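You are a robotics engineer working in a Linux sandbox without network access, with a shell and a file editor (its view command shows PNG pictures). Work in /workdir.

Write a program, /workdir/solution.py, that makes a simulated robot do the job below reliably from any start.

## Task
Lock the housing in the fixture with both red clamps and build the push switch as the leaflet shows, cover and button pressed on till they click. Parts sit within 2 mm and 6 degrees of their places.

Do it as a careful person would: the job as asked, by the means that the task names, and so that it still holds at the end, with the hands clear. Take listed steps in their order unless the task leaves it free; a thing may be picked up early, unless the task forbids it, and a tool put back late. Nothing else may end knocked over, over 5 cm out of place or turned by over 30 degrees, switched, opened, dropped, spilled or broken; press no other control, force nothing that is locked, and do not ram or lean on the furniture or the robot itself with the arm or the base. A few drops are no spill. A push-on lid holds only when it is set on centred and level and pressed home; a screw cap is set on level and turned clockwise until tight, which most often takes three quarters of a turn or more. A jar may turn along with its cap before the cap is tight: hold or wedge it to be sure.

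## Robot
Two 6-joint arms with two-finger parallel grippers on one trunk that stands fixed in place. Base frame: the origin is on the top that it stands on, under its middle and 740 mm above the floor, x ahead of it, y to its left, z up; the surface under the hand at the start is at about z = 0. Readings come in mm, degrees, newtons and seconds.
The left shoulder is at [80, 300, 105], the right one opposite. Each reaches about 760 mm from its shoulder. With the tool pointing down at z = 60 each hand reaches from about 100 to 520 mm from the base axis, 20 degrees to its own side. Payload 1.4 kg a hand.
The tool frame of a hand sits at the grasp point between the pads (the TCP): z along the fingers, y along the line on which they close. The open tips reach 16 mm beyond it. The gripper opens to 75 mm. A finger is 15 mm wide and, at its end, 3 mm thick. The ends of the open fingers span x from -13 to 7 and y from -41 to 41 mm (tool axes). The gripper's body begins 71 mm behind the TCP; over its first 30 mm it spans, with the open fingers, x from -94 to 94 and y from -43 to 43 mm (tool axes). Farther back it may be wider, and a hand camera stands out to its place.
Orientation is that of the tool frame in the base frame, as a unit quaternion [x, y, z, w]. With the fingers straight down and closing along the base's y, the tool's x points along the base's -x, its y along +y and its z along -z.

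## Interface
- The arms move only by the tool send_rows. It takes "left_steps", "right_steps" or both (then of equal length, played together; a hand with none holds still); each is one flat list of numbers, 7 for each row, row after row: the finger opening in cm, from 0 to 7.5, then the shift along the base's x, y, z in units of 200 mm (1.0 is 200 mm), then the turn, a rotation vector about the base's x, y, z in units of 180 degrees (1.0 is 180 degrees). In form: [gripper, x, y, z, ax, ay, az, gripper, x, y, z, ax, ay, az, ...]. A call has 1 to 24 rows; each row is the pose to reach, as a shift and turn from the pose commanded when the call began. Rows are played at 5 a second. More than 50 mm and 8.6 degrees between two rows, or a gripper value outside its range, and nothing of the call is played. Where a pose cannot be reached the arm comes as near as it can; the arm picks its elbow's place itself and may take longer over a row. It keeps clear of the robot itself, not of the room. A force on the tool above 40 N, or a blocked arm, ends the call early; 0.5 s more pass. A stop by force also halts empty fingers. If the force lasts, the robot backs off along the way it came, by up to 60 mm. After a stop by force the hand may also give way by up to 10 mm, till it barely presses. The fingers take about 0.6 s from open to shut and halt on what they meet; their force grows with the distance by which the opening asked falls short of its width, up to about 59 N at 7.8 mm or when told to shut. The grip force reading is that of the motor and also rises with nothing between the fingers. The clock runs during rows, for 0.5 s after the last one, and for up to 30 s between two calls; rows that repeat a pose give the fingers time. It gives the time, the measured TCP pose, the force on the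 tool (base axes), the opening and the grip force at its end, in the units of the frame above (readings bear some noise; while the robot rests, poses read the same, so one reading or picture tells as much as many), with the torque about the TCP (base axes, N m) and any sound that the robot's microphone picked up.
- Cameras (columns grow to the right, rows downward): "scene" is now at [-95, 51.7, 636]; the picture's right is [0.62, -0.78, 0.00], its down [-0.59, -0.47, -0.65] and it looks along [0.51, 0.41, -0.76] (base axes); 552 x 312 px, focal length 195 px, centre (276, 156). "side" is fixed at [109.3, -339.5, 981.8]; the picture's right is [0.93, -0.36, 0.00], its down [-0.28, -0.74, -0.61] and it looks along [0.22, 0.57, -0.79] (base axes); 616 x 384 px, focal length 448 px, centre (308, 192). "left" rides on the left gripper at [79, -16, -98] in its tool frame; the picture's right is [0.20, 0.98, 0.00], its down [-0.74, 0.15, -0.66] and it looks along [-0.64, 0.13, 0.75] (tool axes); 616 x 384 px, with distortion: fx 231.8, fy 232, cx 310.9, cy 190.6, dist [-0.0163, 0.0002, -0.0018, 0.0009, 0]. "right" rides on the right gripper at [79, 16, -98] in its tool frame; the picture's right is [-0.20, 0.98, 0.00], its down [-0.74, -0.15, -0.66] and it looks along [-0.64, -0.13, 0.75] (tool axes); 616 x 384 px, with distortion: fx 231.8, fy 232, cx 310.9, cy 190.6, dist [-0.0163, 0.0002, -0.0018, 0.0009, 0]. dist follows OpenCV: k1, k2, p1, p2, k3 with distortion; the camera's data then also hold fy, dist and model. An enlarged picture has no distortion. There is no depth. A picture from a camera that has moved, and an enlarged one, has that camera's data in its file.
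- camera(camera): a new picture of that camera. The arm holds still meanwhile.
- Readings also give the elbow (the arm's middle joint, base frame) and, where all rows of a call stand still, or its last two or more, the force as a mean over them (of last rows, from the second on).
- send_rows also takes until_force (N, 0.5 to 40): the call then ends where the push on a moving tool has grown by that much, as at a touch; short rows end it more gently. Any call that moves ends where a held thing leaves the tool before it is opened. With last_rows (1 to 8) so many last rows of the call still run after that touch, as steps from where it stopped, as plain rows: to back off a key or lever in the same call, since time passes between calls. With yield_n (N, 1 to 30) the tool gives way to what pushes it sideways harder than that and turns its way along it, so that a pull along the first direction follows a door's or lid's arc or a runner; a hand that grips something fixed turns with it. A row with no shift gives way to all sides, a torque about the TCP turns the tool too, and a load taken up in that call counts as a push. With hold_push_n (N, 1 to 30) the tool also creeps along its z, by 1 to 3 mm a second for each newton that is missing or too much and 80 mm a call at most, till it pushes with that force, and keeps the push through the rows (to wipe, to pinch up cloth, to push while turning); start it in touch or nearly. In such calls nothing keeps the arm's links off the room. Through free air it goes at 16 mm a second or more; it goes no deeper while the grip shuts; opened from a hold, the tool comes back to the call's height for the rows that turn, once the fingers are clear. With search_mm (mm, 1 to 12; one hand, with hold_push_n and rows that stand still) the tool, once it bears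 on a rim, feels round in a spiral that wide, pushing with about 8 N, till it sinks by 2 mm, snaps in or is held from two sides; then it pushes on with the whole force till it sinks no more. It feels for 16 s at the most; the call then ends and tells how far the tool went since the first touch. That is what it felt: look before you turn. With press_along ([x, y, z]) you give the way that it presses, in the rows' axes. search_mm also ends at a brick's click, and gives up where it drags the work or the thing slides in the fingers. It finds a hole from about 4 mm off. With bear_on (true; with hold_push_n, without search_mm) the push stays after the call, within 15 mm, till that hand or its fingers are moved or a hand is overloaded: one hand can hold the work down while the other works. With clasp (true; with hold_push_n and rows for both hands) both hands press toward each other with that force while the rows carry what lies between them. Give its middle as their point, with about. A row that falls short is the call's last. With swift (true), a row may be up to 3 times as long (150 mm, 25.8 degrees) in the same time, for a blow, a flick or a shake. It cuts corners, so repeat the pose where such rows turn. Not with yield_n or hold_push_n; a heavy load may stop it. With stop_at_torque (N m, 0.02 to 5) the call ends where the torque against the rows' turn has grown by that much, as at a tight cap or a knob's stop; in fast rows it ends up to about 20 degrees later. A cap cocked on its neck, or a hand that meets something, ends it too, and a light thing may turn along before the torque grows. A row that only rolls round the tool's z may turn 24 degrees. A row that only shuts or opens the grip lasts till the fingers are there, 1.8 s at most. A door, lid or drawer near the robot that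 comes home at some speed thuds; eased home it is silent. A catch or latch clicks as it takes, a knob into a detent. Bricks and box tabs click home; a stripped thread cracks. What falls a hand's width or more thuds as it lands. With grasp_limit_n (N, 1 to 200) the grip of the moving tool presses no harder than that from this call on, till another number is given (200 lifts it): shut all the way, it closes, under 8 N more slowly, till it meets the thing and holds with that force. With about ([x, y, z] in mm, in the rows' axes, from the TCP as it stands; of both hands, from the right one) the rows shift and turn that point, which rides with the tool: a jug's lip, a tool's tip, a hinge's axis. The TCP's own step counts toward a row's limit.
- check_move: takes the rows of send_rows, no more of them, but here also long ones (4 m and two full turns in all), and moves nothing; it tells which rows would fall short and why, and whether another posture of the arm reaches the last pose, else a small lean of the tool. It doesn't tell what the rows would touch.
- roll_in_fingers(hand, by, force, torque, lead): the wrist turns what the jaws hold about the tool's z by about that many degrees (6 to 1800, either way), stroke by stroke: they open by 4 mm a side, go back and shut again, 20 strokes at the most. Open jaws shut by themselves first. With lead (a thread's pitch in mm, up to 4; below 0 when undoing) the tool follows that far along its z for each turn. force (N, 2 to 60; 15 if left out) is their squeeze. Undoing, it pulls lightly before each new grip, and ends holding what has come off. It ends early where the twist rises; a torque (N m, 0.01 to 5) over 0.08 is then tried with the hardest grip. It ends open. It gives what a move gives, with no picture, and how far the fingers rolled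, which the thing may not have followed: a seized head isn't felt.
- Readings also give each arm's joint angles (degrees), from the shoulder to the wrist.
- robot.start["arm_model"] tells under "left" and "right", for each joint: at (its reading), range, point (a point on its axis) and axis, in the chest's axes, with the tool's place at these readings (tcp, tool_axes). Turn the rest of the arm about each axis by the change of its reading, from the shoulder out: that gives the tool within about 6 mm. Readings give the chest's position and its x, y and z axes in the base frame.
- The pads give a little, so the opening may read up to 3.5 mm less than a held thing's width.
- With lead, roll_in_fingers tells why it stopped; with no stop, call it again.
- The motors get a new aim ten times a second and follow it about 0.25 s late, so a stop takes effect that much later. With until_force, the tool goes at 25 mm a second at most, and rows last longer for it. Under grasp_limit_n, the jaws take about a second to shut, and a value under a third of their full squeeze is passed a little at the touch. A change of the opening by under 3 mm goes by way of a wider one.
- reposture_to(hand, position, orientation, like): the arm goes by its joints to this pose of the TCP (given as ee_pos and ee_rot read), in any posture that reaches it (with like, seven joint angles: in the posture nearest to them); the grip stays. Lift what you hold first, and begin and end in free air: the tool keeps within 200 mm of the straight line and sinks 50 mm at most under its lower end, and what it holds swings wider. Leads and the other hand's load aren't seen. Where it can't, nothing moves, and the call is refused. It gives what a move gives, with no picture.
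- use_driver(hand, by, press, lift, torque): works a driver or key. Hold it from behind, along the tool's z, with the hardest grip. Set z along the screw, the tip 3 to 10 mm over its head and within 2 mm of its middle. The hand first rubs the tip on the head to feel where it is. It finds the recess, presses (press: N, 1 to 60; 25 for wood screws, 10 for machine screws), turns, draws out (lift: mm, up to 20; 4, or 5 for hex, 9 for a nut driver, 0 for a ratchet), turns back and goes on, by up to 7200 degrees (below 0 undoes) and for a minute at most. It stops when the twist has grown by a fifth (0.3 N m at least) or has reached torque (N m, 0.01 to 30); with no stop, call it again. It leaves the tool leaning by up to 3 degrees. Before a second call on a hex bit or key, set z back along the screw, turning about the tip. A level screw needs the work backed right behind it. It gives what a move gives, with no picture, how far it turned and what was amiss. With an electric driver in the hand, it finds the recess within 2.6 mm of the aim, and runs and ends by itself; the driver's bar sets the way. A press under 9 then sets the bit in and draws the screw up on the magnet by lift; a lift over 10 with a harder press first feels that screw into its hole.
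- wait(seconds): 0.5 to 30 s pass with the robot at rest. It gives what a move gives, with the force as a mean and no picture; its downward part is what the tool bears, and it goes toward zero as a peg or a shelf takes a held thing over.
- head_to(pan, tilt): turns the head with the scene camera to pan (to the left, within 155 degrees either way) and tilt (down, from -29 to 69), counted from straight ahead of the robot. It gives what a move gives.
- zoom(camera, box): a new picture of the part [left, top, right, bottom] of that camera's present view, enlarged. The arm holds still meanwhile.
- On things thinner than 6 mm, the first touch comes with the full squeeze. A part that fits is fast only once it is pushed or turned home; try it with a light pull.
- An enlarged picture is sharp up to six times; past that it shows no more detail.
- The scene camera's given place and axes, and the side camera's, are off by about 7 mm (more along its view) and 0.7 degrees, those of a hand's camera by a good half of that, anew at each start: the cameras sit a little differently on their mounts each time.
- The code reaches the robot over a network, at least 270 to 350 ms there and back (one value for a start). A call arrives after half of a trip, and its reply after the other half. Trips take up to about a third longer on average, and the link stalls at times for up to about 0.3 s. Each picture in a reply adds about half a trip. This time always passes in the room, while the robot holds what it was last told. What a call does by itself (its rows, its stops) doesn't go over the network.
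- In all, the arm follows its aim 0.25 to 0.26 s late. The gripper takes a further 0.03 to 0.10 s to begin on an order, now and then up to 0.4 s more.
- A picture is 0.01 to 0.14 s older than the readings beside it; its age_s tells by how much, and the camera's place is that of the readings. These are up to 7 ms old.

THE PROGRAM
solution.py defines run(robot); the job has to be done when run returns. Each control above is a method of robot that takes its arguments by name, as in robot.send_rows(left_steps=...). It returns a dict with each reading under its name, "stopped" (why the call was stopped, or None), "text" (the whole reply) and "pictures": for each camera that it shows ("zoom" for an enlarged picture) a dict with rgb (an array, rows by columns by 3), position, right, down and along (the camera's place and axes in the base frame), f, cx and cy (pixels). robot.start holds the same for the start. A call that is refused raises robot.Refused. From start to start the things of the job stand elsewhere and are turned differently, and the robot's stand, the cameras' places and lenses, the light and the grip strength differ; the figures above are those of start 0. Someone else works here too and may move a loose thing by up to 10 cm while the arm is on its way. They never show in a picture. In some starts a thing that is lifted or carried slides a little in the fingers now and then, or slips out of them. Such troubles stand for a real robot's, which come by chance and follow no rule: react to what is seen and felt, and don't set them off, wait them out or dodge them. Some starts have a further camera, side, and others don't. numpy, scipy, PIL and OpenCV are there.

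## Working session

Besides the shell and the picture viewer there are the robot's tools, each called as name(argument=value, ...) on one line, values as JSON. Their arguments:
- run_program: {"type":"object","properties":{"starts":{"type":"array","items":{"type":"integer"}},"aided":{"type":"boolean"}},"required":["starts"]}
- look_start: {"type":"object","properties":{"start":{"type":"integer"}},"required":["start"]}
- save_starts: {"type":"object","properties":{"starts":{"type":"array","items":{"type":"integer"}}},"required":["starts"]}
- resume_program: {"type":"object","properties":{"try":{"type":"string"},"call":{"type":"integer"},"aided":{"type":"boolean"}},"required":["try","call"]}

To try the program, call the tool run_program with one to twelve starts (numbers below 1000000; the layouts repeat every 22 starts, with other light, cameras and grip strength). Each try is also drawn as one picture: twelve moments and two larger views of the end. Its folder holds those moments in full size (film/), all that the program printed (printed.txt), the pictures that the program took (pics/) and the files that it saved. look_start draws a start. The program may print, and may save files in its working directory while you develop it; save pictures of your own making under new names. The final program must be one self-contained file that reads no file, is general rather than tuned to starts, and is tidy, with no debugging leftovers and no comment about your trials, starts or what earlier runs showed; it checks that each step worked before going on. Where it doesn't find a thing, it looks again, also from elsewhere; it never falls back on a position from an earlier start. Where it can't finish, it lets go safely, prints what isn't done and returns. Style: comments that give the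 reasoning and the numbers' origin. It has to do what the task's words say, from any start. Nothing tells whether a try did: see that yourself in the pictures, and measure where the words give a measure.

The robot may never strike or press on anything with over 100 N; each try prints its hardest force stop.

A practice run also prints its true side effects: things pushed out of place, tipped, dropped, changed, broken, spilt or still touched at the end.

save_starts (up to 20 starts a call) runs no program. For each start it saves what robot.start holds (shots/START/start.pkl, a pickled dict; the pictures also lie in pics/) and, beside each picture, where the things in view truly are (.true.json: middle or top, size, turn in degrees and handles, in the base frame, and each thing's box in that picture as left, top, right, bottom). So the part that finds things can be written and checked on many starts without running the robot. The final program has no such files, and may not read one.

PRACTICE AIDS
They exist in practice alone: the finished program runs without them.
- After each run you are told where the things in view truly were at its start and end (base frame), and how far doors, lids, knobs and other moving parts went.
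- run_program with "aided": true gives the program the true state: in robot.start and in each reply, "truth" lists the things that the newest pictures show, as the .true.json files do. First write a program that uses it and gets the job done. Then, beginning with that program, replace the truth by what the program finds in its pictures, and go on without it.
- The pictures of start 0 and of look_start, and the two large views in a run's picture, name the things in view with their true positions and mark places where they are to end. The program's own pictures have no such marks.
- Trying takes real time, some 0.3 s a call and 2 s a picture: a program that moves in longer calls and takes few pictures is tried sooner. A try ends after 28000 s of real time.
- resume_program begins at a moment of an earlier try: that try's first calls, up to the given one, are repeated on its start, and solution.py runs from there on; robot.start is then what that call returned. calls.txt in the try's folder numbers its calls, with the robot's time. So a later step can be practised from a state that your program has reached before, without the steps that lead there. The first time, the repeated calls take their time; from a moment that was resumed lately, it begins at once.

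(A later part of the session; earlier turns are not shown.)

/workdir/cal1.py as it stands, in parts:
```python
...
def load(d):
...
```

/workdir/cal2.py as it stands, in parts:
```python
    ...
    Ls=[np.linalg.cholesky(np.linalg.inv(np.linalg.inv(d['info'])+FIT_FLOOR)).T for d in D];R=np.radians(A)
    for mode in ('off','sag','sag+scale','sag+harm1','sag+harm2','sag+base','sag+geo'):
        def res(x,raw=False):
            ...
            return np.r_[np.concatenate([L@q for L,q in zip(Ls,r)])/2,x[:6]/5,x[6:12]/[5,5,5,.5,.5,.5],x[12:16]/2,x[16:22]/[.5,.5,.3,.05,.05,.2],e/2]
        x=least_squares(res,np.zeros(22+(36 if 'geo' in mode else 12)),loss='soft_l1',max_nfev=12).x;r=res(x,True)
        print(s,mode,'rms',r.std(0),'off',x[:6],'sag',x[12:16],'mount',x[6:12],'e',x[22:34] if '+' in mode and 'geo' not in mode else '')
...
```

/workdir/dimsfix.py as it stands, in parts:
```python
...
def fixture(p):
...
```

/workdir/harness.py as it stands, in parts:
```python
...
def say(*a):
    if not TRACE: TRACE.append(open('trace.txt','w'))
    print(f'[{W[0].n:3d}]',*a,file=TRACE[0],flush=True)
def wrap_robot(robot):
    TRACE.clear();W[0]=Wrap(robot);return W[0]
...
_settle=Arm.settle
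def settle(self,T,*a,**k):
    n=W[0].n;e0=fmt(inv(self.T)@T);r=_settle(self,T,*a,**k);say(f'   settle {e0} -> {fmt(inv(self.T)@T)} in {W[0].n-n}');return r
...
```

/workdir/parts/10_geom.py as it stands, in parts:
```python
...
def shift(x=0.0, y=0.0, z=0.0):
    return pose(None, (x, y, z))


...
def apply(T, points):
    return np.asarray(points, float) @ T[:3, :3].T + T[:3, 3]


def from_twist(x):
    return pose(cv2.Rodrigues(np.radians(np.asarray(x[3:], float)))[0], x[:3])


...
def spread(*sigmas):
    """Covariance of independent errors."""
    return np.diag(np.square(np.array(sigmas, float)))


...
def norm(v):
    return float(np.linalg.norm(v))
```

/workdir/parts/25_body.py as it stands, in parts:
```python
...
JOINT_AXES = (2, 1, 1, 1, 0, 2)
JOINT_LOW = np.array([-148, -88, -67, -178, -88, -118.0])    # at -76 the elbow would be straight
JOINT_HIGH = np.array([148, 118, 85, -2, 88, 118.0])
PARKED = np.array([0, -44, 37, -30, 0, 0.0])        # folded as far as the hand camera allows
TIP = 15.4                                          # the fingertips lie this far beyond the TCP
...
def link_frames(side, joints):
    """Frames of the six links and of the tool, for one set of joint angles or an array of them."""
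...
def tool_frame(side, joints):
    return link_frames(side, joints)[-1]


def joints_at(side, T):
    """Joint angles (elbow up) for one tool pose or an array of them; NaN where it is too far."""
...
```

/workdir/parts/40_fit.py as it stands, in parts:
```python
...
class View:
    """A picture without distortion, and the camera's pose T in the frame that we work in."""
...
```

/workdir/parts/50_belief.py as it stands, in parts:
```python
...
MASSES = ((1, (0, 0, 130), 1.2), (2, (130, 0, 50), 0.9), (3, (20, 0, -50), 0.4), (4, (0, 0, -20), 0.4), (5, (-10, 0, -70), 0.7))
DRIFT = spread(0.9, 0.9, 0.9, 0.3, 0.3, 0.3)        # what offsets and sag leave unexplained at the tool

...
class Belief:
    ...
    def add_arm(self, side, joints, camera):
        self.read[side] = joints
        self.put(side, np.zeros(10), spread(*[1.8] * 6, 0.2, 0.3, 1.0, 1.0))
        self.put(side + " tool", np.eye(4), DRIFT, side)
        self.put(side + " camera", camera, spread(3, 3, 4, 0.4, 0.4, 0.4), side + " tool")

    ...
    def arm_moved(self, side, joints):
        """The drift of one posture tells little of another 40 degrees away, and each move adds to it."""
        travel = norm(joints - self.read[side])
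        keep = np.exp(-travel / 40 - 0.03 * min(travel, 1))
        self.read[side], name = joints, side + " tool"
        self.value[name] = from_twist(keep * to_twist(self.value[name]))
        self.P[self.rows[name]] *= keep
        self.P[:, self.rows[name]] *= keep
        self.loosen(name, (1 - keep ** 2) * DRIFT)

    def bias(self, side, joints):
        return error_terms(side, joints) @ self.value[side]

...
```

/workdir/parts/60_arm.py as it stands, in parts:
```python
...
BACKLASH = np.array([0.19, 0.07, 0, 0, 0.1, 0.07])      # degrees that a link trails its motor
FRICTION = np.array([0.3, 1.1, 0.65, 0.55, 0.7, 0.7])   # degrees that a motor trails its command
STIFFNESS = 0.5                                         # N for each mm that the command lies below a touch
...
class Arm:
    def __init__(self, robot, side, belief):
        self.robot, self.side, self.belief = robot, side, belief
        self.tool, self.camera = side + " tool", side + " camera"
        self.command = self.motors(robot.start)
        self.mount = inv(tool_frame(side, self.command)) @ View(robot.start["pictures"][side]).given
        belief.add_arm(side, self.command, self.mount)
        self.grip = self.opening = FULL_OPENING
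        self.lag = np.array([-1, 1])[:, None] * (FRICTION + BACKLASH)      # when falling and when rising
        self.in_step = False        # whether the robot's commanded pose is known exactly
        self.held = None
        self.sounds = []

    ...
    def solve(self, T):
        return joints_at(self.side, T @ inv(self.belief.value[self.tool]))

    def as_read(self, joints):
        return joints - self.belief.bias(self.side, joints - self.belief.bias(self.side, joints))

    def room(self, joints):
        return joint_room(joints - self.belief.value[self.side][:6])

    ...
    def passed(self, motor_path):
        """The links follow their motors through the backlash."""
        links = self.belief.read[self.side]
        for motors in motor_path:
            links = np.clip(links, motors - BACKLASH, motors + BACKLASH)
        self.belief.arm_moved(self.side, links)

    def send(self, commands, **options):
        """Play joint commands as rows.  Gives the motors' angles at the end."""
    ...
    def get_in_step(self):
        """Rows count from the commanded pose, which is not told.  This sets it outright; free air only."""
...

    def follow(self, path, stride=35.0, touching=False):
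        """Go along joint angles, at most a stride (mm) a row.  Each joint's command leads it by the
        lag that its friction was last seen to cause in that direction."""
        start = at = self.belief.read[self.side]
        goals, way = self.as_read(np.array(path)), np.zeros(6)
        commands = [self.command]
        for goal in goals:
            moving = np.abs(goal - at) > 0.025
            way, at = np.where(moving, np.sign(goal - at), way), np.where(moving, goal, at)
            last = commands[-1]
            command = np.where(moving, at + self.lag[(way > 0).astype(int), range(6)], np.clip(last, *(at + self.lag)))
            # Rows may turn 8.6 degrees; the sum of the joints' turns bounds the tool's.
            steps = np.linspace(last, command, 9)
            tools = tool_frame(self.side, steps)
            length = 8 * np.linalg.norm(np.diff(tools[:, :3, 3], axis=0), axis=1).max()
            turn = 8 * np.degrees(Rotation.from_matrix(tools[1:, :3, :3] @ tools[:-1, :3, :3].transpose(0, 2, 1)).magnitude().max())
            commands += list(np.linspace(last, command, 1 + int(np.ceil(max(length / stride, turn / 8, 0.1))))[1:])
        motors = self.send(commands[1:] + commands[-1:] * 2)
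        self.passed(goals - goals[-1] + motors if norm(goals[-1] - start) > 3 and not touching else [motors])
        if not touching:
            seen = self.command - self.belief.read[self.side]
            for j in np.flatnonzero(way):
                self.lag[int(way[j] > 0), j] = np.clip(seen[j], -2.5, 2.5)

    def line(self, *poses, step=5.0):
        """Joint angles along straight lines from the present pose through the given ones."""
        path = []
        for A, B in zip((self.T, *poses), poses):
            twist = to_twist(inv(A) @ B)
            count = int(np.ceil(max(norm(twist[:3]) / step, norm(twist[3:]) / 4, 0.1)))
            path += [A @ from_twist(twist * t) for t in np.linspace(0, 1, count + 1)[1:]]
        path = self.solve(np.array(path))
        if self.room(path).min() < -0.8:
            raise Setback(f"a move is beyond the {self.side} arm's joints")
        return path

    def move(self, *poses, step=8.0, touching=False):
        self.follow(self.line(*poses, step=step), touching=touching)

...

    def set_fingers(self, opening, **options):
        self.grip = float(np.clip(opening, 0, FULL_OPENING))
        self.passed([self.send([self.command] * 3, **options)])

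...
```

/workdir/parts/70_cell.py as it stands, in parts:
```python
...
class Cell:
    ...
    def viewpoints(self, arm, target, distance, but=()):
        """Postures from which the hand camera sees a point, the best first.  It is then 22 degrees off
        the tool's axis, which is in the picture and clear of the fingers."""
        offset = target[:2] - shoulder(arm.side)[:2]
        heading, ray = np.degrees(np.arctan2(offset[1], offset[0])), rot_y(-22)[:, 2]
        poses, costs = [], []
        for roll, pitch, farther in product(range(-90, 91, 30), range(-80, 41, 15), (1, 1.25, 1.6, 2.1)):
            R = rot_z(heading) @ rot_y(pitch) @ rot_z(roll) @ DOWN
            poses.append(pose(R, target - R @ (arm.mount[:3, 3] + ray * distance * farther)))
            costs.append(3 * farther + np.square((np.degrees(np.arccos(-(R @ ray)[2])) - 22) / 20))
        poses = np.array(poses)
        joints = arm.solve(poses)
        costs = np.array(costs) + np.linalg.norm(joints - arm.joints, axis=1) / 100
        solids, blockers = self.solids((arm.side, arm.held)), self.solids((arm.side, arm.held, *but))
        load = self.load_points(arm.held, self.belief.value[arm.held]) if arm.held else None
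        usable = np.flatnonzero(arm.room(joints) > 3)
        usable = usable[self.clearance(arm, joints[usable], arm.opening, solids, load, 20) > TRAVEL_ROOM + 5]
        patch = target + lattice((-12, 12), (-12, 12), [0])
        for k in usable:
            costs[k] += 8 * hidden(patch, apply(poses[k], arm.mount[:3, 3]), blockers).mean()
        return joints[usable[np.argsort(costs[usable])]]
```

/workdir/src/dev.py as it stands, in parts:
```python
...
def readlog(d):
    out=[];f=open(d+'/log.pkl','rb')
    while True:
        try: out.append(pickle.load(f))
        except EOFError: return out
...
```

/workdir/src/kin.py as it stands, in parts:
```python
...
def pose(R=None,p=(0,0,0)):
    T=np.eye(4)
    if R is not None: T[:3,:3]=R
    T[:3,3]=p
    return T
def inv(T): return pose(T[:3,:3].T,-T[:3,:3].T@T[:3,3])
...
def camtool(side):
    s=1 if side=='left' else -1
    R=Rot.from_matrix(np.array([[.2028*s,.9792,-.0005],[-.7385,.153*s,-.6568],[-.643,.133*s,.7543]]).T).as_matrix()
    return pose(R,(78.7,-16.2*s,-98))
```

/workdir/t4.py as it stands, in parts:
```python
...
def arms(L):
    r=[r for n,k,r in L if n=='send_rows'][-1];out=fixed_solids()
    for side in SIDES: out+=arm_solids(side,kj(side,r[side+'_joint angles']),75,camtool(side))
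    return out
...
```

```bash
cd /workdir; python - <<'E'
s=open('cal2.py').read()
s=s.replace("loss='soft_l1',max_nfev=12","method='lm'").replace("('off','sag','sag+scale','sag+harm1','sag+harm2','sag+base','sag+geo')","('sag+harm1','sag+harm2','sag+geo','off','sag')")
s+='''    a=np.array([joints_at('left',F@from_twist(x[16:22])@inv(d['rel'])@inv(arm.mount@from_twist(x[6:12]))) for d in D])
    if s==13:
      for i,d in enumerate(D): print(np.round(A[i]),''.join('+' if q>0 else '-' for q in A[i]-A[i-1]),a[i]-A[i],np.round(r[i],1),round(d['sup'],2))
'''
open('cal2.py','w').write(s)
E
python cal2.py | cut -c1-230
```

```text
0 sag+harm1 rms [1.28 1.52 1.4  0.58 0.36 0.31] off [-0.12 -0.35 -1.07  1.73  0.82  0.92] sag [-0.3   0.26  0.78  0.2 ] mount [-0.42 -5.24  5.84 -0.69 -0.1  -0.09] e [-0.69  1.84 -0.27  0.2  -1.32 -0.14 -0.62  1.32 -0.16 -0.53  1.
0 sag+harm2 rms [1.27 1.53 1.39 0.57 0.38 0.33] off [-0.32 -1.22  0.29  0.72  1.49  0.98] sag [0.07 0.05 0.85 0.29] mount [-0.46 -3.97  4.71 -0.65 -0.09 -0.08] e [-0.3  -0.51 -0.16  0.05 -0.61 -0.14 -0.46  0.13  0.03  0.02  0.46 -
0 sag+geo rms [1.28 1.2  1.31 0.4  0.34 0.31] off [ 1.49 -0.88 -0.22  2.03  1.9   0.91] sag [0.1  0.07 0.39 0.7 ] mount [-0.79  5.22 -3.34 -0.44 -0.04 -0.03] e 
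0 off rms [1.33 1.54 1.43 0.51 0.3  0.35] off [-0.58 -0.16  0.52  1.22  2.01  0.96] sag [0. 0. 0. 0.] mount [-0.46 -1.99  1.37 -0.79 -0.13 -0.11] e 
0 sag rms [1.41 1.57 1.52 0.53 0.33 0.33] off [-0.61 -0.73 -0.36  1.15  2.03  0.95] sag [0.03 0.12 0.57 0.28] mount [-0.41 -4.21  4.62 -0.65 -0.11 -0.1 ] e 
fit sd [0.24 0.27 0.24 0.14 0.14 0.13] 34
13 sag+harm1 rms [3.62 2.13 1.96 0.68 0.69 0.71] off [-6.89 -9.56 10.63 -9.54  0.07 -1.71] sag [ 0.75 -0.72  0.97  1.05] mount [-6.04  9.26 -3.79  0.77 -0.18  0.03] e [ 0.52 -4.06 -1.35 -1.1   3.37 -0.31  6.73  3.29 -2.48  2.6  -0
13 sag+harm2 rms [3.61 2.11 1.85 0.68 0.73 0.67] off [-3.13 -6.18  9.51 -7.69  1.02 -1.83] sag [ 0.74 -0.89  0.76  0.94] mount [-6.26  9.51 -4.54  0.68 -0.15  0.06] e [-0.31 -2.1  -0.58 -0.84  1.81 -0.32  2.96 -0.05 -0.46  0.62 -1
13 sag+geo rms [3.19 2.35 1.49 0.49 0.57 0.67] off [-2.1  -3.5  -1.88 -3.02 -0.42  1.07] sag [ 0.16  0.41 -0.28 -3.4 ] mount [-7.38  3.09  4.87  0.67  0.    0.19] e 
13 off rms [3.56 2.95 2.62 0.77 0.42 0.73] off [-0.45 -1.17  1.45 -5.65 -0.64 -2.08] sag [0. 0. 0. 0.] mount [-5.21  0.16  2.56  0.24 -0.39 -0.17] e 
13 sag rms [3.98 2.35 2.39 0.72 0.81 0.72] off [-0.53 -4.14  3.02 -5.04 -0.52 -1.9 ] sag [ 0.36 -0.04  0.19  0.4 ] mount [-5.58  7.71  0.77  1.01 -0.25 -0.05] e 
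fit sd [0.26 0.3  0.27 0.15 0.15 0.14] 30
[-14.  23. -12. -15.   0.  -3.] -+-++- [-0.92 -4.92  7.62 -8.69 -0.12 -1.76] [ 0.4  0.5 -0.   2.   1.7 -0.2] 0.57
[-12.   6.   9. -32.  -1.  -2.] +-+--+ [-1.2  -3.34  4.36 -6.09  0.57 -1.65] [-0.7 -0.6  0.6  0.4  1.3 -0. ] 0.56
[-10. -12.   4. -10.  -2.  26.] +--+-+ [-1.82 -3.14  3.13 -5.12  0.99 -1.05] [-1.8 -1.5 -0.7 -0.5  0.9  0.1] 0.55
[ -6. -34.  29. -26.  -5.  24.] +-+--- [-1.76 -4.58  4.06 -5.8   1.08 -0.56] [-2.6 -0.6 -2.7  0.   0.6  0.8] 0.65
[ -4. -11.  33. -52.  -6.  22.] +++--- [-0.73 -3.68  4.49 -6.84  0.03 -1.55] [-2.3  1.5 -1.   0.8  1.   0.4] 0.59
[ -2. -25.  51. -71. -10.  22.] +-+--+ [-0.39 -3.14  3.24 -5.74 -0.48 -1.68] [-1.8  1.2 -0.4  0.4  0.2  0.3] 0.61
[ -8. -43.  50. -53.  -6.  -4.] ---++- [-1.45 -4.34  3.45 -5.38  1.02 -0.57] [-1.5  0.  -1.   0.3  0.1  1.1] 0.64
[-20. -24.  48. -70.   4. -26.] -+--+- [-0.5  -3.51  3.26 -5.14 -0.43 -1.93] [-0.4 -0.7 -0.2  0.2  0.2  0.1] 0.59
[-17. -53.  46. -38.   1. -58.] +--+-- [ 1.92 -5.31  2.88 -4.44 -3.27 -2.79] [ 2.6  0.7  2.8  1.  -0.6 -0.3] 0.65
[  9. -58.  38. -22. -18. -75.] +--+-- [ 6.84 -3.65  2.29 -3.08 -6.68 -6.72] [ 1.5 -1.1  0.6  0.5 -0.9 -0.2] 0.67
[ -3. -58.  37. -24.  -9. -98.] -+--+- [ 13.1   -2.12   2.11  -3.26 -12.39 -10.56] [-0.   0.3 -1.3  0.5 -1.7 -0.8] 0.59
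[-11. -30.  14. -12.  -3. -93.] -+-+++ [ 4.81 -2.73  2.88 -4.99 -5.28 -5.99] [ 0.5  1.8 -2.8  0.6 -1.6 -0.7] 0.61
[-22. -28.  29. -32.   4. -83.] -++-++ [ 1.23 -3.84  3.44 -5.4  -2.68 -3.03] [ 1.5  1.3 -1.5  0.7 -0.9 -0.4] 0.65
[-26. -10.  32. -52.   6. -50.] -++-++ [-0.43 -3.66  4.13 -6.27 -0.74 -1.78] [-0.1  1.5  0.2  1.2  0.2  0.1] 0.63
[-13. -26.  26. -31.  -2. -31.] +--+-+ [-0.05 -4.32  4.11 -5.88 -1.15 -2.27] [-0.   1.3 -1.   0.7  0.1 -0.2] 0.59
[ -2. -38.  15.  -6.  -8. -10.] +--+-+ [ 3.74 -3.15  3.27 -5.33 -3.85 -5.68] [-1.4  2.5 -3.2  0.2 -0.7 -0.7] 0.59
[-13.  -5.  -1.  -9.  -1. -31.] -+--+- [-0.15 -4.52  5.54 -6.92 -0.89 -2.13] [-1.   1.5 -1.9  1.1  0.4  0. ] 0.57
[-25.  16.  -3. -15.   1. -79.] -+--+- [-0.33 -3.9   5.82 -7.49 -0.86 -1.94] [ 0.   0.8 -0.3  1.9  0.4  0.1] 0.67
[-32. -37.  55. -61.  13. -77.] --+-++ [-0.25 -4.04  3.26 -5.29 -1.   -2.15] [ 0.1  0.8 -0.3  0.4 -0.  -0.2] 0.62
[ -8. -35.  66. -90.  -6.  -3.] +++--+ [-0.44 -3.66  2.67 -4.42 -0.72 -1.9 ] [ 0.8 -0.3  0.1 -0.1 -0.2 -0.1] 0.54
[  5. -43.  63. -62. -15.  78.] +--+-+ [-0.37 -3.19  0.81 -2.14 -0.35 -2.37] [ 1.7 -3.4  1.6 -1.1 -0.7 -0.1] 0.65
[ -0. -27.  43. -45.  -8.  79.] -+-+++ [-0.08 -3.71  3.22 -5.19 -0.54 -1.97] [-2.  -1.2 -0.   0.2  0.2  0.3] 0.65
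[ -4. -62.  53. -35.  -8.  84.] --++++ [-1.97 -4.03  0.67 -2.39  1.14 -0.47] [ 3.2 -6.2  2.9 -0.8 -0.7  0.7] 0.58
[-14. -66.  43. -21.  -1.  59.] ---++- [ 0.97 -4.6   2.27 -4.46 -1.71 -1.57] [ 0.9 -0.4  1.6  0.4 -0.9  0.8] 0.61
[-16. -37.  21. -12.   2.  61.] -+-+++ [-4.17 -2.75  1.74 -4.03  2.49  1.14] [ 0.5 -2.3 -1.2 -1.2  0.3  0.6] 0.58
[-11. -14.   8.  -9.  -1.  87.] ++-+-+ [-0.8  -4.12  4.08 -5.7  -0.2  -1.9 ] [-0.3 -0.1 -0.2  0.4  0.6 -0.2] 0.6
[ -3.  10.   6. -18.  -1.  81.] ++---- [-1.03 -2.84  3.88 -6.02  0.35 -1.67] [-1.6  0.1 -0.1  0.2  1.2 -0.2] 0.64
[-28. -37.  15.  -7.   6. 102.] --++++ [-2.7  -3.02  1.23 -3.52  0.51  0.16] [ 6.1 -1.2  1.3 -0.5 -0.5  0.1] 0.59
[-37. -65.  43. -18.  17. 103.] --+-++ [-2.07 -2.88  0.46 -4.32  0.39 -0.73] [ 1.6  3.7 10.4  0.2 -0.1 -0.1] 0.55
[  8. -64.  42. -19. -17.  15.] ++---- [-10.9   -5.42   2.7   -5.15   5.14   2.8 ] [19.9  8.3 -1.  -0.4  0.1 -3.2] 0.59
```

```bash
cd /workdir
cat > solution.py <<'E'
import sys;sys.path.insert(0,'/workdir')
from harness import *
def run(robot):
    r=wrap_robot(robot);cell=Cell(r);B=cell.belief;rng=np.random.default_rng(0)
    arm=cell.arms['left'];arm.get_in_step();E=[]
    arm.follow([np.array([0,25,-20,-25,0,0.])]);arm.follow([np.array([20,10,-5,-20,0,20.])]);c0=arm.command.copy()
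    try:
      for i in range(256):
        amp=(.5,1,2,3)[rng.integers(4)];n=(1,2,4,8)[i//4%4]
        c=np.clip(arm.command+rng.uniform(-1,1,6)*amp*np.array([.6,1.3,1,1,1,1])*1.3-.3*(arm.command-c0),c0-4,c0+4)
        d=c-arm.command;n=max(n,int(np.abs(d).sum()/6)+1)
        m=arm.send(list(np.linspace(arm.command,c,n+1)[1:])+[c]*2);E.append((n,c,m))
        if i%32==0: E.append((0,c,arm.send([c]*5)))
    finally: pickle.dump(E,open('data.pkl','wb'))
E
```

```text
(no output)
```

run_program(starts=[13,2])

```text
start 13: the program ran to its end; ended at 544 s after 267 calls; force stops 0; side effects: none; picture: runs/016_start13/film.png
truly, at the start (base frame, mm): long switch housing middle [261.0, 273.0, 11.0], turned 79.0 degrees; orange mains terminal middle [632.0, 439.0, 13.0], turned 55.0 degrees; green load terminal middle [445.0, 64.0, 13.0], turned -176.0 degrees; contact unit middle [513.0, 465.0, 20.0], turned 78.0 degrees; cord grip middle [335.0, 57.0, 12.0], turned 49.0 degrees; cord grip middle [257.0, 42.0, 12.0], turned -114.0 degrees; pilot lamp middle [652.0, 258.0, 16.0], turned -75.0 degrees; switch cover middle [276.0, -102.0, 10.0], turned -123.0 degrees; button cap middle [229.0, 75.0, 8.0], turned 125.0 degrees; left swing clamp middle [442.0, 270.0, 83.0], turned to 0.0 degrees (shut 90.0, open 0.0); right swing clamp middle [324.0, 152.0, 83.0], turned to 0.0 degrees (shut 90.0, open 0.0); leaflet middle [582.0, -25.0, 133.0], turned -134.0 degrees
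truly, at the end (base frame, mm): long switch housing middle [261.0, 273.0, 11.0], turned 79.0 degrees; orange mains terminal middle [632.0, 439.0, 13.0], turned 55.0 degrees; green load terminal middle [445.0, 64.0, 13.0], turned -176.0 degrees; contact unit middle [513.0, 465.0, 20.0], turned 78.0 degrees; cord grip middle [335.0, 57.0, 12.0], turned 49.0 degrees; cord grip middle [257.0, 42.0, 12.0], turned -114.0 degrees; pilot lamp middle [652.0, 258.0, 16.0], turned -75.0 degrees; switch cover middle [276.0, -102.0, 10.0], turned -123.0 degrees; button cap middle [229.0, 75.0, 8.0], turned 125.0 degrees; left swing clamp middle [442.0, 270.0, 83.0], turned to 0.0 degrees (shut 90.0, open 0.0); right swing clamp middle [324.0, 152.0, 83.0], turned to 0.0 degrees (shut 90.0, open 0.0); leaflet middle [582.0, -25.0, 133.0], turned -134.0 degrees
truly, parts that move: left swing clamp turns from 90 (shut) to 0 (open) degrees: 0 at the start, 0 to 0 on the way, 0 at the end; right swing clamp turns from 90 (shut) to 0 (open) degrees: 0 at the start, 0 to 0 on the way, 0 at the end

start 2: the program ran to its end; ended at 534 s after 267 calls; force stops 0; side effects: none; picture: runs/016_start2/film.png
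truly, at the start (base frame, mm): long switch housing middle [644.0, 481.0, 11.0], turned -33.0 degrees; orange mains terminal middle [440.0, 376.0, 13.0], turned -13.0 degrees; green load terminal middle [293.0, 239.0, 13.0], turned 84.0 degrees; contact unit middle [200.0, 350.0, 20.0], turned -30.0 degrees; cord grip middle [160.0, 62.0, 12.0], turned -110.0 degrees; cord grip middle [141.0, 106.0, 12.0], turned 14.0 degrees; switch cover middle [319.0, -12.0, 10.0], turned 61.0 degrees; button cap middle [145.0, -41.0, 8.0], turned 166.0 degrees; left swing clamp middle [406.0, 234.0, 83.0], turned to 0.0 degrees (shut 90.0, open 0.0); right swing clamp middle [289.0, 117.0, 83.0], turned to 0.0 degrees (shut 90.0, open 0.0); leaflet middle [581.0, -19.0, 133.0], turned -141.0 degrees
truly, at the end (base frame, mm): long switch housing middle [644.0, 481.0, 11.0], turned -33.0 degrees; orange mains terminal middle [440.0, 376.0, 13.0], turned -13.0 degrees; green load terminal middle [293.0, 239.0, 13.0], turned 84.0 degrees; contact unit middle [200.0, 350.0, 20.0], turned -30.0 degrees; cord grip middle [160.0, 62.0, 12.0], turned -110.0 degrees; cord grip middle [141.0, 106.0, 12.0], turned 14.0 degrees; switch cover middle [319.0, -12.0, 10.0], turned 61.0 degrees; button cap middle [145.0, -41.0, 8.0], turned 166.0 degrees; left swing clamp middle [406.0, 234.0, 83.0], turned to 0.0 degrees (shut 90.0, open 0.0); right swing clamp middle [289.0, 117.0, 83.0], turned to 0.0 degrees (shut 90.0, open 0.0); leaflet middle [581.0, -19.0, 133.0], turned -141.0 degrees
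truly, parts that move: left swing clamp turns from 90 (shut) to 0 (open) degrees: 0 at the start, 0 to 0 on the way, 0 at the end; right swing clamp turns from 90 (shut) to 0 (open) degrees: 0 at the start, 0 to 0 on the way, 0 at the end
```

```bash
cd /workdir; python -c "import matplotlib" ; cat > fr.py <<'E'
from lib import *
im=np.full((880,1500,3),255,'uint8')
for row,s in enumerate((13,2)):
    E=pickle.load(open(f'runs/016_start{s}/data.pkl','rb'));n=np.array([e[0] for e in E]);C=np.array([e[1] for e in E]);M=np.array([e[2] for e in E])
    print('creep',np.abs(np.diff(M,axis=0))[n[1:]==0].max(0))
    for j in range(6):
        for k in range(2):
          x=(C[1:]-M[:-1])[:,j] if k==0 else (M[1:]-M[:-1])[:,j];y=(C-M)[1:,j];ox,oy=125+250*j,110+440*row+220*k
          cv2.line(im,(ox-120,oy),(ox+120,oy),(200,)*3);cv2.line(im,(ox,oy-100),(ox,oy+100),(200,)*3)
          for g in(-1,1): cv2.line(im,(ox-120,oy+50*g),(ox+120,oy+50*g),(235,)*3);cv2.line(im,(ox+25*g,oy-100),(ox+25*g,oy+100),(235,)*3)
          for a,b,q in zip(x,y,n[1:]): cv2.circle(im,(int(ox+25*a),int(oy-50*b)),1,(0,0,255) if q<=1 else (0,160,0) if q<=2 else (255,0,0) if q<=4 else (0,0,0),-1)
cv2.imwrite('v/a.png',im)
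E
rm -f v/a.png; python fr.py
```

```text
creep [0.03 0.12 0.15 0.14 0.01 0.03]
creep [0.08 0.13 0.13 0.2  0.13 0.19]Traceback (most recent call last):
  File "<string>", line 1, in <module>
    import matplotlib
ModuleNotFoundError: No module named 'matplotlib'
```

View /workdir/v/a.png

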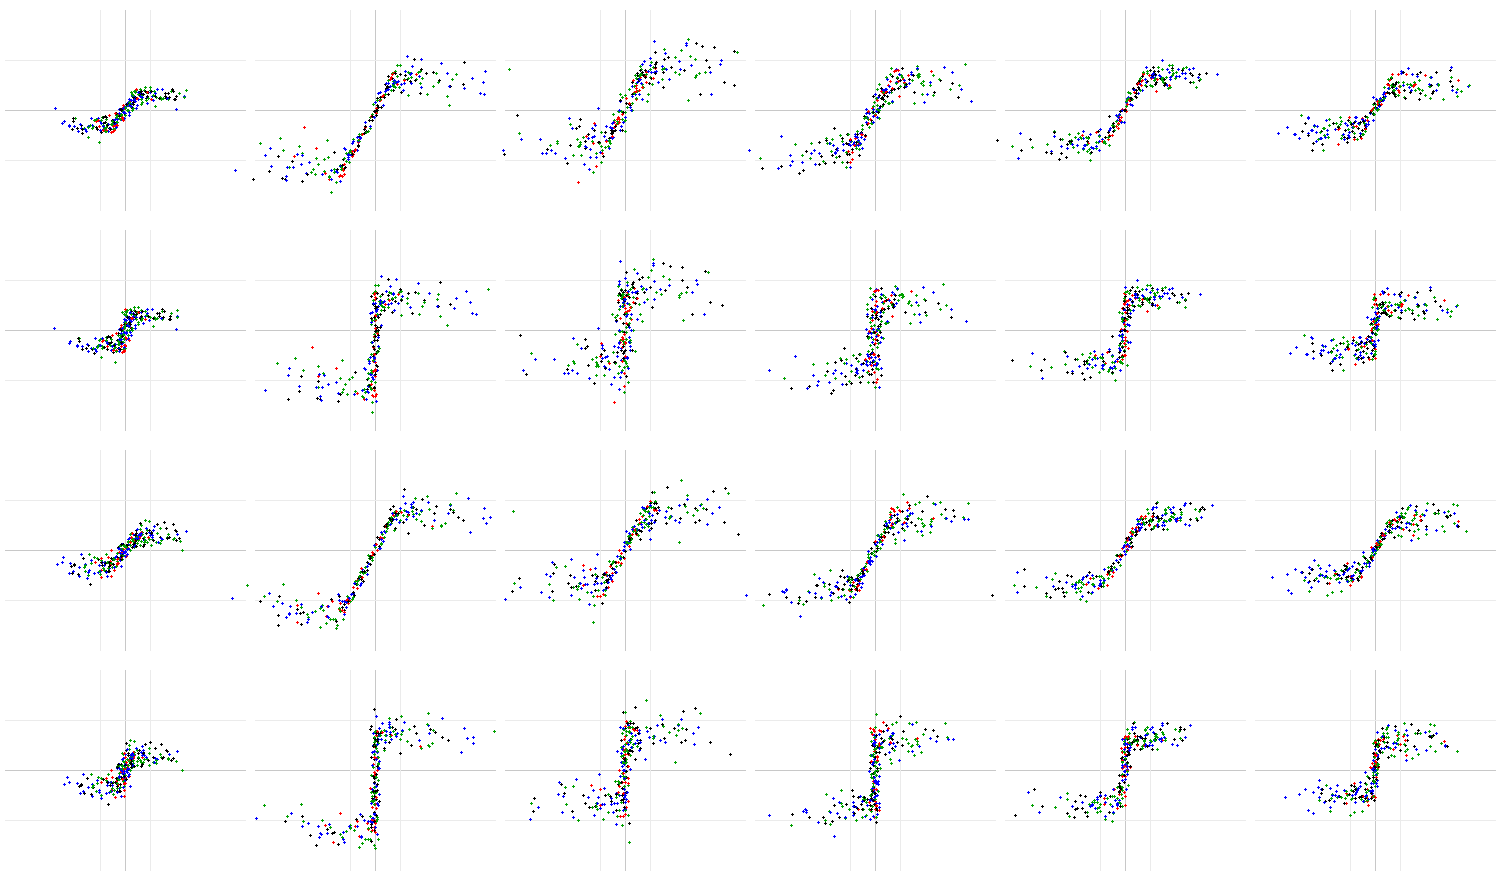

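```bash
cd /workdir; cat > fr.py <<'E'
from lib import *
im=np.full((880,1500,3),255,'uint8')
for row,s in enumerate((13,2)):
    E=pickle.load(open(f'runs/016_start{s}/data.pkl','rb'));n=np.array([e[0] for e in E]);C=np.array([e[1] for e in E]);M=np.array([e[2] for e in E])
    d=np.diff(M,axis=0);lag=(C-M)[1:];X=M[1:]-M.mean(0);Rr=np.full(d.shape,np.nan)
    for j in range(6):
        m=np.abs(d[:,j])>.3;sg=np.sign(d[m,j]);y=lag[m,j]
        out=[]
        for name,A in (('sign',[]),('amp',[d[m,j],d[m,j]/np.maximum(n[1:][m],1)]),('others',list(np.tanh(d[m]*3).T)),('lags',list(np.delete(lag,j,1)[m].T)),('pos',list(X[m].T))):
            A=np.array([sg,sg*0+1]+A).T;c=np.linalg.lstsq(A,y,rcond=None)[0];out.append(f'{name} {(y-A@c).std():.3f}')
            if name=='sign': Rr[m,j]=y-A@c;c0=c
        best=min((np.linalg.lstsq(np.c_[sg,sg*0+1,np.sin(w*X[m,j]),np.cos(w*X[m,j]),sg*np.sin(w*X[m,j]),sg*np.cos(w*X[m,j])],y,rcond=None)[1][0]/m.sum(),2*np.pi/w) for w in np.arange(.3,30,.05))
        print(s,j+1,m.sum(),c0,out,'ripple %.3f period %.2f'%(best[0]**.5,best[1]))
        ox,oy=125+250*j,110+440*row
        for a,b,q in zip(X[m,j],Rr[m,j],sg): cv2.circle(im,(int(ox+30*a),int(oy-150*b)),2,(0,0,255) if q>0 else (255,0,0),-1)
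        st=np.abs(lag[:,j]-c0[1])<.6*c0[0];st&=np.r_[False,st[:-1]];dl=np.diff(C-M,axis=0)[:,j]
        k=np.polyfit(dl[st],d[st,j],1)[0];print('      stuck: slope %.3f noise %.3f'%(k,(d[st,j]-k*dl[st]).std()))
        for a,b in zip(dl[st],d[st,j]): cv2.circle(im,(int(ox+80*a),int(oy+220-150*b)),2,(0,0,0),-1)
cv2.imwrite('v/a.png',im)
E
rm -f v/a.png; python fr.py
```

```text
13 1 133 [ 0.29 -0.02] ['sign 0.107', 'amp 0.106', 'others 0.105', 'lags 0.103', 'pos 0.104'] ripple 0.102 period 0.43
      stuck: slope 1.215 noise 0.312
13 2 116 [ 0.84 -0.24] ['sign 0.217', 'amp 0.195', 'others 0.214', 'lags 0.205', 'pos 0.208'] ripple 0.205 period 0.28
      stuck: slope 0.199 noise 0.592
13 3 128 [0.66 0.1 ] ['sign 0.351', 'amp 0.348', 'others 0.331', 'lags 0.333', 'pos 0.344'] ripple 0.327 period 1.40
      stuck: slope 0.476 noise 0.793
13 4 128 [ 0.63 -0.12] ['sign 0.270', 'amp 0.262', 'others 0.231', 'lags 0.248', 'pos 0.269'] ripple 0.257 period 1.01
      stuck: slope 0.231 noise 0.225
13 5 153 [ 0.66 -0.  ] ['sign 0.143', 'amp 0.141', 'others 0.142', 'lags 0.137', 'pos 0.141'] ripple 0.135 period 0.33
      stuck: slope 0.230 noise 0.086
13 6 170 [0.43 0.04] ['sign 0.160', 'amp 0.160', 'others 0.156', 'lags 0.154', 'pos 0.155'] ripple 0.153 period 0.71
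      stuck: slope 0.952 noise 0.943
2 1 135 [ 0.28 -0.02] ['sign 0.132', 'amp 0.128', 'others 0.127', 'lags 0.125', 'pos 0.127'] ripple 0.126 period 0.23
      stuck: slope 2.425 noise 0.514
2 2 113 [ 0.94 -0.23] ['sign 0.188', 'amp 0.178', 'others 0.172', 'lags 0.182', 'pos 0.185'] ripple 0.176 period 1.70
      stuck: slope 0.002 noise 0.087
2 3 121 [0.67 0.05] ['sign 0.235', 'amp 0.234', 'others 0.230', 'lags 0.210', 'pos 0.231'] ripple 0.219 period 0.92
      stuck: slope 0.916 noise 0.798
2 4 120 [ 0.7  -0.09] ['sign 0.196', 'amp 0.189', 'others 0.190', 'lags 0.180', 'pos 0.192'] ripple 0.187 period 0.35
      stuck: slope 0.077 noise 0.154
2 5 150 [ 0.67 -0.02] ['sign 0.148', 'amp 0.146', 'others 0.145', 'lags 0.137', 'pos 0.144'] ripple 0.142 period 0.40
      stuck: slope 0.251 noise 0.107
2 6 162 [0.54 0.04] ['sign 0.168', 'amp 0.168', 'others 0.163', 'lags 0.167', 'pos 0.159'] ripple 0.159 period 0.44
      stuck: slope 0.823 noise 0.535
```

```bash
cd /workdir; cat > fr2.py <<'E'
from lib import *
from kin import joints as kj,camtool
L=readlog('runs/009_start0');pics=[r['pictures']['zoom'] for n,k,r in L if n=='zoom'][:60]
cmd=np.array([k['cmd'] for n,k,r in L if n=='note']);moves=[r for n,k,r in L if n=='send_rows'][2:62]
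Ac=np.array([joints_at('left',View(p).given@inv(camtool('left'))) for p in pics])
Ae=np.array([kj('left',r['left_joint angles']) for r in moves])
Aq=np.array([joints_at('left',pose(Rotation.from_quat(r['left_ee_rot']).as_matrix(),r['left_ee_pos'])) for r in moves])
Am=np.array([joints_at('left',pose(tool_frame('left',a)[:3,:3],r['left_ee_pos'])) for a,r in zip(Ae,moves)])
for n,A in(('enc',Ae),('quat',Aq),('mix',Am)): print(n,(A-Ac).std(0),(tool_frame('left',A)-tool_frame('left',Ac))[:,:3,3].std(0))
print('enc-quat',(Ae-Aq).std(0),(tool_frame('left',Ae)-tool_frame('left',Aq))[:,:3,3].std(0))
print(len([k for n,k,r in L if n=='send_rows'][5]['left_steps'])//7)
for i in range(14,44): print(cmd[i]-cmd[0],Ac[i]-cmd[0],cmd[i]-Ac[i])
E
python fr2.py
```

```text
enc [0.04 0.05 0.08 0.06 0.04 0.04] [0.33 0.29 0.31]
quat [0.03 0.08 0.12 0.09 0.06 0.05] [0.3  0.22 0.24]
mix [0.03 0.08 0.13 0.1  0.05 0.05] [0.3  0.22 0.24]
enc-quat [0.04 0.06 0.1  0.07 0.05 0.05] [0.18 0.23 0.24]
2
[ 0.91  0.31  0.29 -0.72 -1.07  1.  ] [ 0.42 -0.15  0.69 -0.9  -0.4   0.55] [ 0.49  0.46 -0.4   0.18 -0.68  0.45]
[ 0.74  0.96 -0.15 -0.27 -1.29  1.42] [ 0.41  0.52  0.02 -0.19 -0.74  0.87] [ 0.33  0.44 -0.17 -0.08 -0.55  0.55]
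[ 0.39  0.5  -0.44 -0.06 -0.78  1.64] [ 0.36  0.45 -0.14 -0.05 -0.64  1.2 ] [ 0.04  0.05 -0.3  -0.01 -0.15  0.43]
[ 0.29  0.17 -0.58 -0.59 -0.63  1.97] [ 0.37  0.45 -0.23 -0.06 -0.64  1.2 ] [-0.08 -0.28 -0.35 -0.53  0.01  0.78]
[ 0.22  0.03 -1.2  -1.07 -0.23  2.17] [ 0.24  0.47 -1.1  -0.08 -0.55  1.75] [-0.02 -0.44 -0.1  -0.99  0.31  0.42]
[ 0.14 -0.42 -1.42 -1.66  0.16  1.48] [ 0.24  0.44 -1.3  -0.99 -0.46  1.69] [-0.1  -0.86 -0.12 -0.67  0.62 -0.21]
[-0.11 -1.07 -1.56 -1.06  0.49  1.18] [ 0.09  0.43 -1.46 -0.91  0.08  1.64] [-0.2  -1.5  -0.1  -0.14  0.41 -0.46]
[-0.37 -1.64 -2.14 -0.76  1.07  1.42] [ 0.08 -0.03 -1.88 -0.79  0.51  1.64] [-0.45 -1.61 -0.25  0.03  0.56 -0.22]
[-0.64 -2.25 -1.95 -1.29  1.66  0.73] [-0.21 -0.61 -1.87 -0.81  1.05  1.14] [-0.43 -1.64 -0.08 -0.48  0.61 -0.41]
[-0.97 -2.64 -1.33 -1.81  1.38  0.17] [-0.42 -1.1  -1.88 -1.26  0.98  0.71] [-0.54 -1.54  0.55 -0.55  0.4  -0.54]
[-1.14 -2.19 -1.16 -1.15  0.87 -0.42] [-0.76 -0.98 -1.93 -1.11  0.95  0.26] [-0.38 -1.21  0.77 -0.03 -0.07 -0.69]
[-1.35 -1.6  -1.86 -0.84  0.67 -0.76] [-0.97 -1.01 -1.8  -0.92  0.93 -0.05] [-0.38 -0.59 -0.06  0.08 -0.26 -0.71]
[-1.25 -0.98 -1.42 -0.45  0.03 -0.91] [-0.96 -1.07 -1.65 -0.92  0.79 -0.14] [-0.29  0.09  0.23  0.47 -0.76 -0.77]
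[-0.91 -0.76 -1.01 -0.33 -0.17 -1.54] [-0.85 -1.01 -1.72 -0.7   0.4  -0.98] [-0.06  0.25  0.71  0.37 -0.56 -0.57]
[-0.65 -0.27 -0.55 -0.19  0.08 -1.99] [-0.71 -0.96 -1.54 -0.54  0.43 -1.58] [ 0.07  0.69  0.99  0.36 -0.35 -0.41]
[-0.56  0.01 -0.02  0.45  0.38 -2.23] [-0.63 -0.8  -0.64 -0.33  0.52 -1.73] [ 0.08  0.82  0.63  0.79 -0.14 -0.5 ]
[-0.33  0.23  0.67  0.62  0.01 -1.89] [-0.64 -0.69  0.07  0.05  0.46 -1.7 ] [ 0.31  0.92  0.6   0.57 -0.44 -0.2 ]
[-0.13  0.58  0.79  0.83  0.68 -1.7 ] [-0.37 -0.07  0.32  0.25  0.51 -1.67] [ 0.24  0.66  0.47  0.58  0.17 -0.02]
[ 0.17  1.14  1.31  1.48  1.27 -1.49] [-0.18  0.15  1.11  0.71  0.94 -1.64] [0.36 0.99 0.2  0.78 0.33 0.15]
[ 0.25  1.04  1.6   2.18  1.53 -0.89] [ 0.    0.15  1.38  1.37  0.99 -1.54] [0.25 0.88 0.22 0.81 0.54 0.65]
[ 0.6   0.43  2.17  2.81  2.01 -0.58] [ 0.43  0.11  1.77  2.18  1.29 -1.39] [0.17 0.32 0.39 0.63 0.73 0.81]
[ 0.85 -0.12  2.34  3.29  1.66 -0.11] [ 0.57  0.11  1.78  2.74  1.26 -0.98] [ 0.28 -0.23  0.56  0.55  0.4   0.87]
[ 0.97 -0.64  2.85  3.07  0.98  0.4 ] [ 0.65  0.08  1.92  2.74  1.18 -0.19] [ 0.32 -0.72  0.94  0.32 -0.2   0.59]
[ 0.7  -1.25  2.35  2.75  0.54  0.83] [ 0.59 -0.01  2.03  2.66  1.1   0.21] [ 0.12 -1.23  0.31  0.08 -0.56  0.63]
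[ 0.6  -1.73  1.77  2.28  0.32  0.66] [ 0.48 -0.03  1.54  2.65  0.95  0.31] [ 0.12 -1.7   0.24 -0.36 -0.63  0.35]
[ 0.53 -2.29  1.18  2.62  0.04  0.4 ] [ 0.47 -0.52  1.2   2.86  0.62  0.31] [ 0.05 -1.77 -0.02 -0.24 -0.58  0.09]
[ 0.31 -2.62  0.71  3.08 -0.26  0.12] [ 0.5  -1.34  1.19  2.79  0.25  0.2 ] [-0.19 -1.29 -0.49  0.29 -0.51 -0.09]
[ 0.13 -3.23  0.56  2.45 -0.93 -0.14] [ 0.35 -1.35  0.68  2.76 -0.39  0.26] [-0.22 -1.89 -0.12 -0.31 -0.53 -0.4 ]
[ 0.36 -2.82 -0.04  1.96 -1.17 -0.8 ] [ 0.47 -1.39  0.59  2.33 -0.69 -0.2 ] [-0.11 -1.43 -0.63 -0.37 -0.49 -0.6 ]
[ 0.45 -2.71 -0.4   1.4  -1.64 -1.1 ] [ 0.35 -1.37 -0.25  2.17 -0.93 -0.26] [ 0.1  -1.35 -0.16 -0.77 -0.71 -0.83]
```

```bash
cd /workdir
python - <<'E'
p='parts/60_arm.py';s=open(p).read()
s=s.replace("FRICTION = np.array([0.3, 1.1, 0.65, 0.55, 0.7, 0.7])   # degrees that a motor trails its command","""FRICTION = np.array([[-0.3, -1.1, -0.6, -0.75, -0.67, -0.45],     # degrees that a motor trails its command,
                     [0.27, 0.65, 0.75, 0.55, 0.67, 0.53]])        # when its angle falls and when it rises""")
s=s.replace("self.lag = np.array([-1, 1])[:, None] * (FRICTION + BACKLASH)      # when falling and when rising","self.lag = FRICTION + [-BACKLASH, BACKLASH]")
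a=s.index('    def follow(');b=s.index('    def line(')
s=s[:a]+'''    def lead_to(self, commands, command, stride):
        """Append steps up to a command, none longer than the stride (mm) or than 8 degrees."""
        tools = tool_frame(self.side, np.linspace(commands[-1], command, 9))
        length = 8 * np.linalg.norm(np.diff(tools[:, :3, 3], axis=0), axis=1).max()
        turn = 8 * Rotation.from_matrix(tools[1:, :3, :3] @ tools[:-1, :3, :3].transpose(0, 2, 1)).magnitude().max()
        count = int(np.ceil(max(length / stride, np.degrees(turn) / 8, 0.1)))
        commands += list(np.linspace(commands[-1], command, count + 1)[1:])

    def follow(self, path, stride=35.0, touching=False):
        """Go along joint angles.  Each joint's command leads it by the lag that its friction causes in
        that direction; the lags are learnt from free moves."""
        start = at = self.belief.read[self.side]
        goals, run, commands = start + np.array(path) - self.joints, np.zeros(6), [self.command]
        goals += self.belief.bias(self.side, start) - self.belief.bias(self.side, goals)
        for goal in goals:
            step = np.where(np.abs(goal - at) > 0.04, goal - at, 0)
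            at, run = at + step, np.where(step * run < 0, step, run + step)
            led = at + self.lag[(step > 0).astype(int), range(6)]
            self.lead_to(commands, np.where(step != 0, led, np.clip(commands[-1], *(at + self.lag))), stride)
        motors = self.send(commands[1:] + commands[-1:] * 2)
        self.passed(goals - goals[-1] + motors if norm(goals[-1] - start) > 3 and not touching else [motors])
        lag = np.clip(self.command - self.belief.read[self.side], *(2 * FRICTION + [-BACKLASH, BACKLASH]))
        for j in np.flatnonzero((np.abs(run) > 1) & (np.abs(run) < 20) & (not touching)):
            self.lag[int(run[j] > 0), j] += 0.25 * (lag[j] - self.lag[int(run[j] > 0), j])

    def nudge(self, change):
        """Turn some joints by a little.  A joint that sticks is asked for more each time, starting from
        less than its usual lag, because it cannot be stopped once it slips."""
        at, way = self.belief.read[self.side], np.sign(change)
        lead = way * np.maximum(way * (self.command - at), 0.8 * way * self.lag[(way > 0).astype(int), range(6)])
        commands = [self.command]
        self.lead_to(commands, np.where(way != 0, at + change + lead, self.command), 35)
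        self.passed([self.send(commands[1:] + commands[-1:] * 2)])

'''+s[b:]
a=s.index('    def as_read(');b=s.index('    def room(')
s=s[:a]+s[b:]
a=s.index('    def settle(');b=s.index('    def set_fingers(')
s=s[:a]+'''    def settle(self, T, within=0.5, height=1.5, point=(0, 0, TIP)):
        """Come to rest with a point of the tool where T puts it, within so many mm across and in
        height.  Friction leaves each joint that moves about 0.2 degrees off, so the last corrections
        use only the shoulder, for height, and the wrist, whose levers are short.
        Gives whether it had to move."""
        fine = [1, 3, 4, 5]
        for attempt in range(12):
            *links, tool = link_frames(self.side, self.joints)
            axes = np.array([link[:3, axis] for link, axis in zip(links, JOINT_AXES)])
            levers = np.radians(np.cross(axes, apply(tool, point) - [link[:3, 3] for link in links]))
            turn = Rotation.from_matrix(T[:3, :3] @ self.T[:3, :3].T).as_rotvec(degrees=True)
            change = np.zeros(6)
            change[fine] = np.linalg.solve(np.c_[levers, axes @ T[:3, 2]][fine].T,
                                           np.r_[apply(T, point) - apply(self.T, point), turn @ T[:3, 2]])
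            if norm(turn - change @ axes) > 1.0 + 0.1 * attempt or np.abs(change).max() > 2:
                self.follow(self.line(T, step=15))
                continue
            reach = np.maximum(np.linalg.norm(levers, axis=1), 1.0)
            change[np.abs(change) * reach < np.array([1, height, 1, within, within, within]) * (1 + 0.08 * attempt)] = 0
            if not change.any():
                break
            self.nudge(change)
        return attempt > 0

'''+s[b:]
open(p,'w').write(s)
p='parts/50_belief.py';s=open(p).read()
s=s.replace("DRIFT = spread(0.9, 0.9, 0.9, 0.3, 0.3, 0.3) ","DRIFT = spread(1.8, 1.8, 1.8, 0.5, 0.5, 0.5) ")
s=s.replace("spread(*[1.8] * 6, 0.2, 0.3, 1.0, 1.0)","spread(1.2, 1.8, 1.8, 2.5, 2, 2, 0.15, 0.3, 0.5, 0.5)")
s=s.replace("keep = np.exp(-travel / 40 - 0.03 * min(travel, 1))","keep = np.exp(-travel / 60 - 0.01 * min(travel, 1))").replace("another 40 degrees away","another 60 degrees away")
open(p,'w').write(s)
p='parts/70_cell.py';s=open(p).read()
s=s.replace("        usable = np.flatnonzero(arm.room(joints) > 3)\n","        usable = np.flatnonzero(arm.room(joints) > 2)\n")
open(p,'w').write(s)
p='parts/25_body.py';s=open(p).read()
s=s.replace("JOINT_LOW = np.array([-148, -88, -67,","JOINT_LOW = np.array([-148, -52, -67,")
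s=s.replace("    # at -76 the elbow would be straight\n","\n").replace("JOINT_LOW = ","# The ranges less 2 degrees; shoulder and elbow also keep the arm well away from its singular postures.\nJOINT_LOW = ")
open(p,'w').write(s)
E
cat > solution.py <<'E'
import sys;sys.path.insert(0,'/workdir')
from harness import *
def run(robot):
    r=wrap_robot(robot);cell=Cell(r);B=cell.belief;rng=np.random.default_rng(0)
    arm=cell.arms['left'];arm.get_in_step()
    arm.follow([np.array([0,25,-20,-25,0,0.])])
    for a in ([20,10,10,-20,0,60.],[20,45,-35,-35,0,20.]):
        T=tool_frame('left',a);arm.follow([a])
        for i in range(14):
            G=shift(*rng.normal(0,(1,2,4)[i%3],3))@T@from_twist(np.r_[0,0,0,rng.normal(0,.3,3)]);arm.settle(G)
            if i%3==0:
                a0=arm.joints;arm.follow([a0+[0,1.2,0,0,0,0]]);say('dip',arm.joints-a0)
    say(arm.lag.ravel())
E
```

```text
(no output)
```

run_program(starts=[13])

```text
start 13: the program ran to its end; ended at 166 s after 111 calls; force stops 0; side effects: none; picture: runs/017_start13/film.png
truly, at the start (base frame, mm): long switch housing middle [261.0, 273.0, 11.0], turned 79.0 degrees; orange mains terminal middle [632.0, 439.0, 13.0], turned 55.0 degrees; green load terminal middle [445.0, 64.0, 13.0], turned -176.0 degrees; contact unit middle [513.0, 465.0, 20.0], turned 78.0 degrees; cord grip middle [335.0, 57.0, 12.0], turned 49.0 degrees; cord grip middle [257.0, 42.0, 12.0], turned -114.0 degrees; pilot lamp middle [652.0, 258.0, 16.0], turned -75.0 degrees; switch cover middle [276.0, -102.0, 10.0], turned -123.0 degrees; button cap middle [229.0, 75.0, 8.0], turned 125.0 degrees; left swing clamp middle [442.0, 270.0, 83.0], turned to 0.0 degrees (shut 90.0, open 0.0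); right swing clamp middle [324.0, 152.0, 83.0], turned to 0.0 degrees (shut 90.0, open 0.0); leaflet middle [582.0, -25.0, 133.0], turned -134.0 degrees
truly, at the end (base frame, mm): long switch housing middle [261.0, 273.0, 11.0], turned 79.0 degrees; orange mains terminal middle [632.0, 439.0, 13.0], turned 55.0 degrees; green load terminal middle [445.0, 64.0, 13.0], turned -176.0 degrees; contact unit middle [513.0, 465.0, 20.0], turned 78.0 degrees; cord grip middle [335.0, 57.0, 12.0], turned 49.0 degrees; cord grip middle [257.0, 42.0, 12.0], turned -114.0 degrees; pilot lamp middle [652.0, 258.0, 16.0], turned -75.0 degrees; switch cover middle [276.0, -102.0, 10.0], turned -123.0 degrees; button cap middle [229.0, 75.0, 8.0], turned 125.0 degrees; left swing clamp middle [442.0, 270.0, 83.0], turned to 0.0 degrees (shut 90.0, open 0.0); right swing clamp middle [324.0, 152.0, 83.0], turned to 0.0 degrees (shut 90.0, open 0.0); leaflet middle [582.0, -25.0, 133.0], turned -134.0 degrees
truly, parts that move: left swing clamp turns from 90 (shut) to 0 (open) degrees: 0 at the start, 0 to 0 on the way, 0 at the end; right swing clamp turns from 90 (shut) to 0 (open) degrees: 0 at the start, 0 to 0 on the way, 0 at the end
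```

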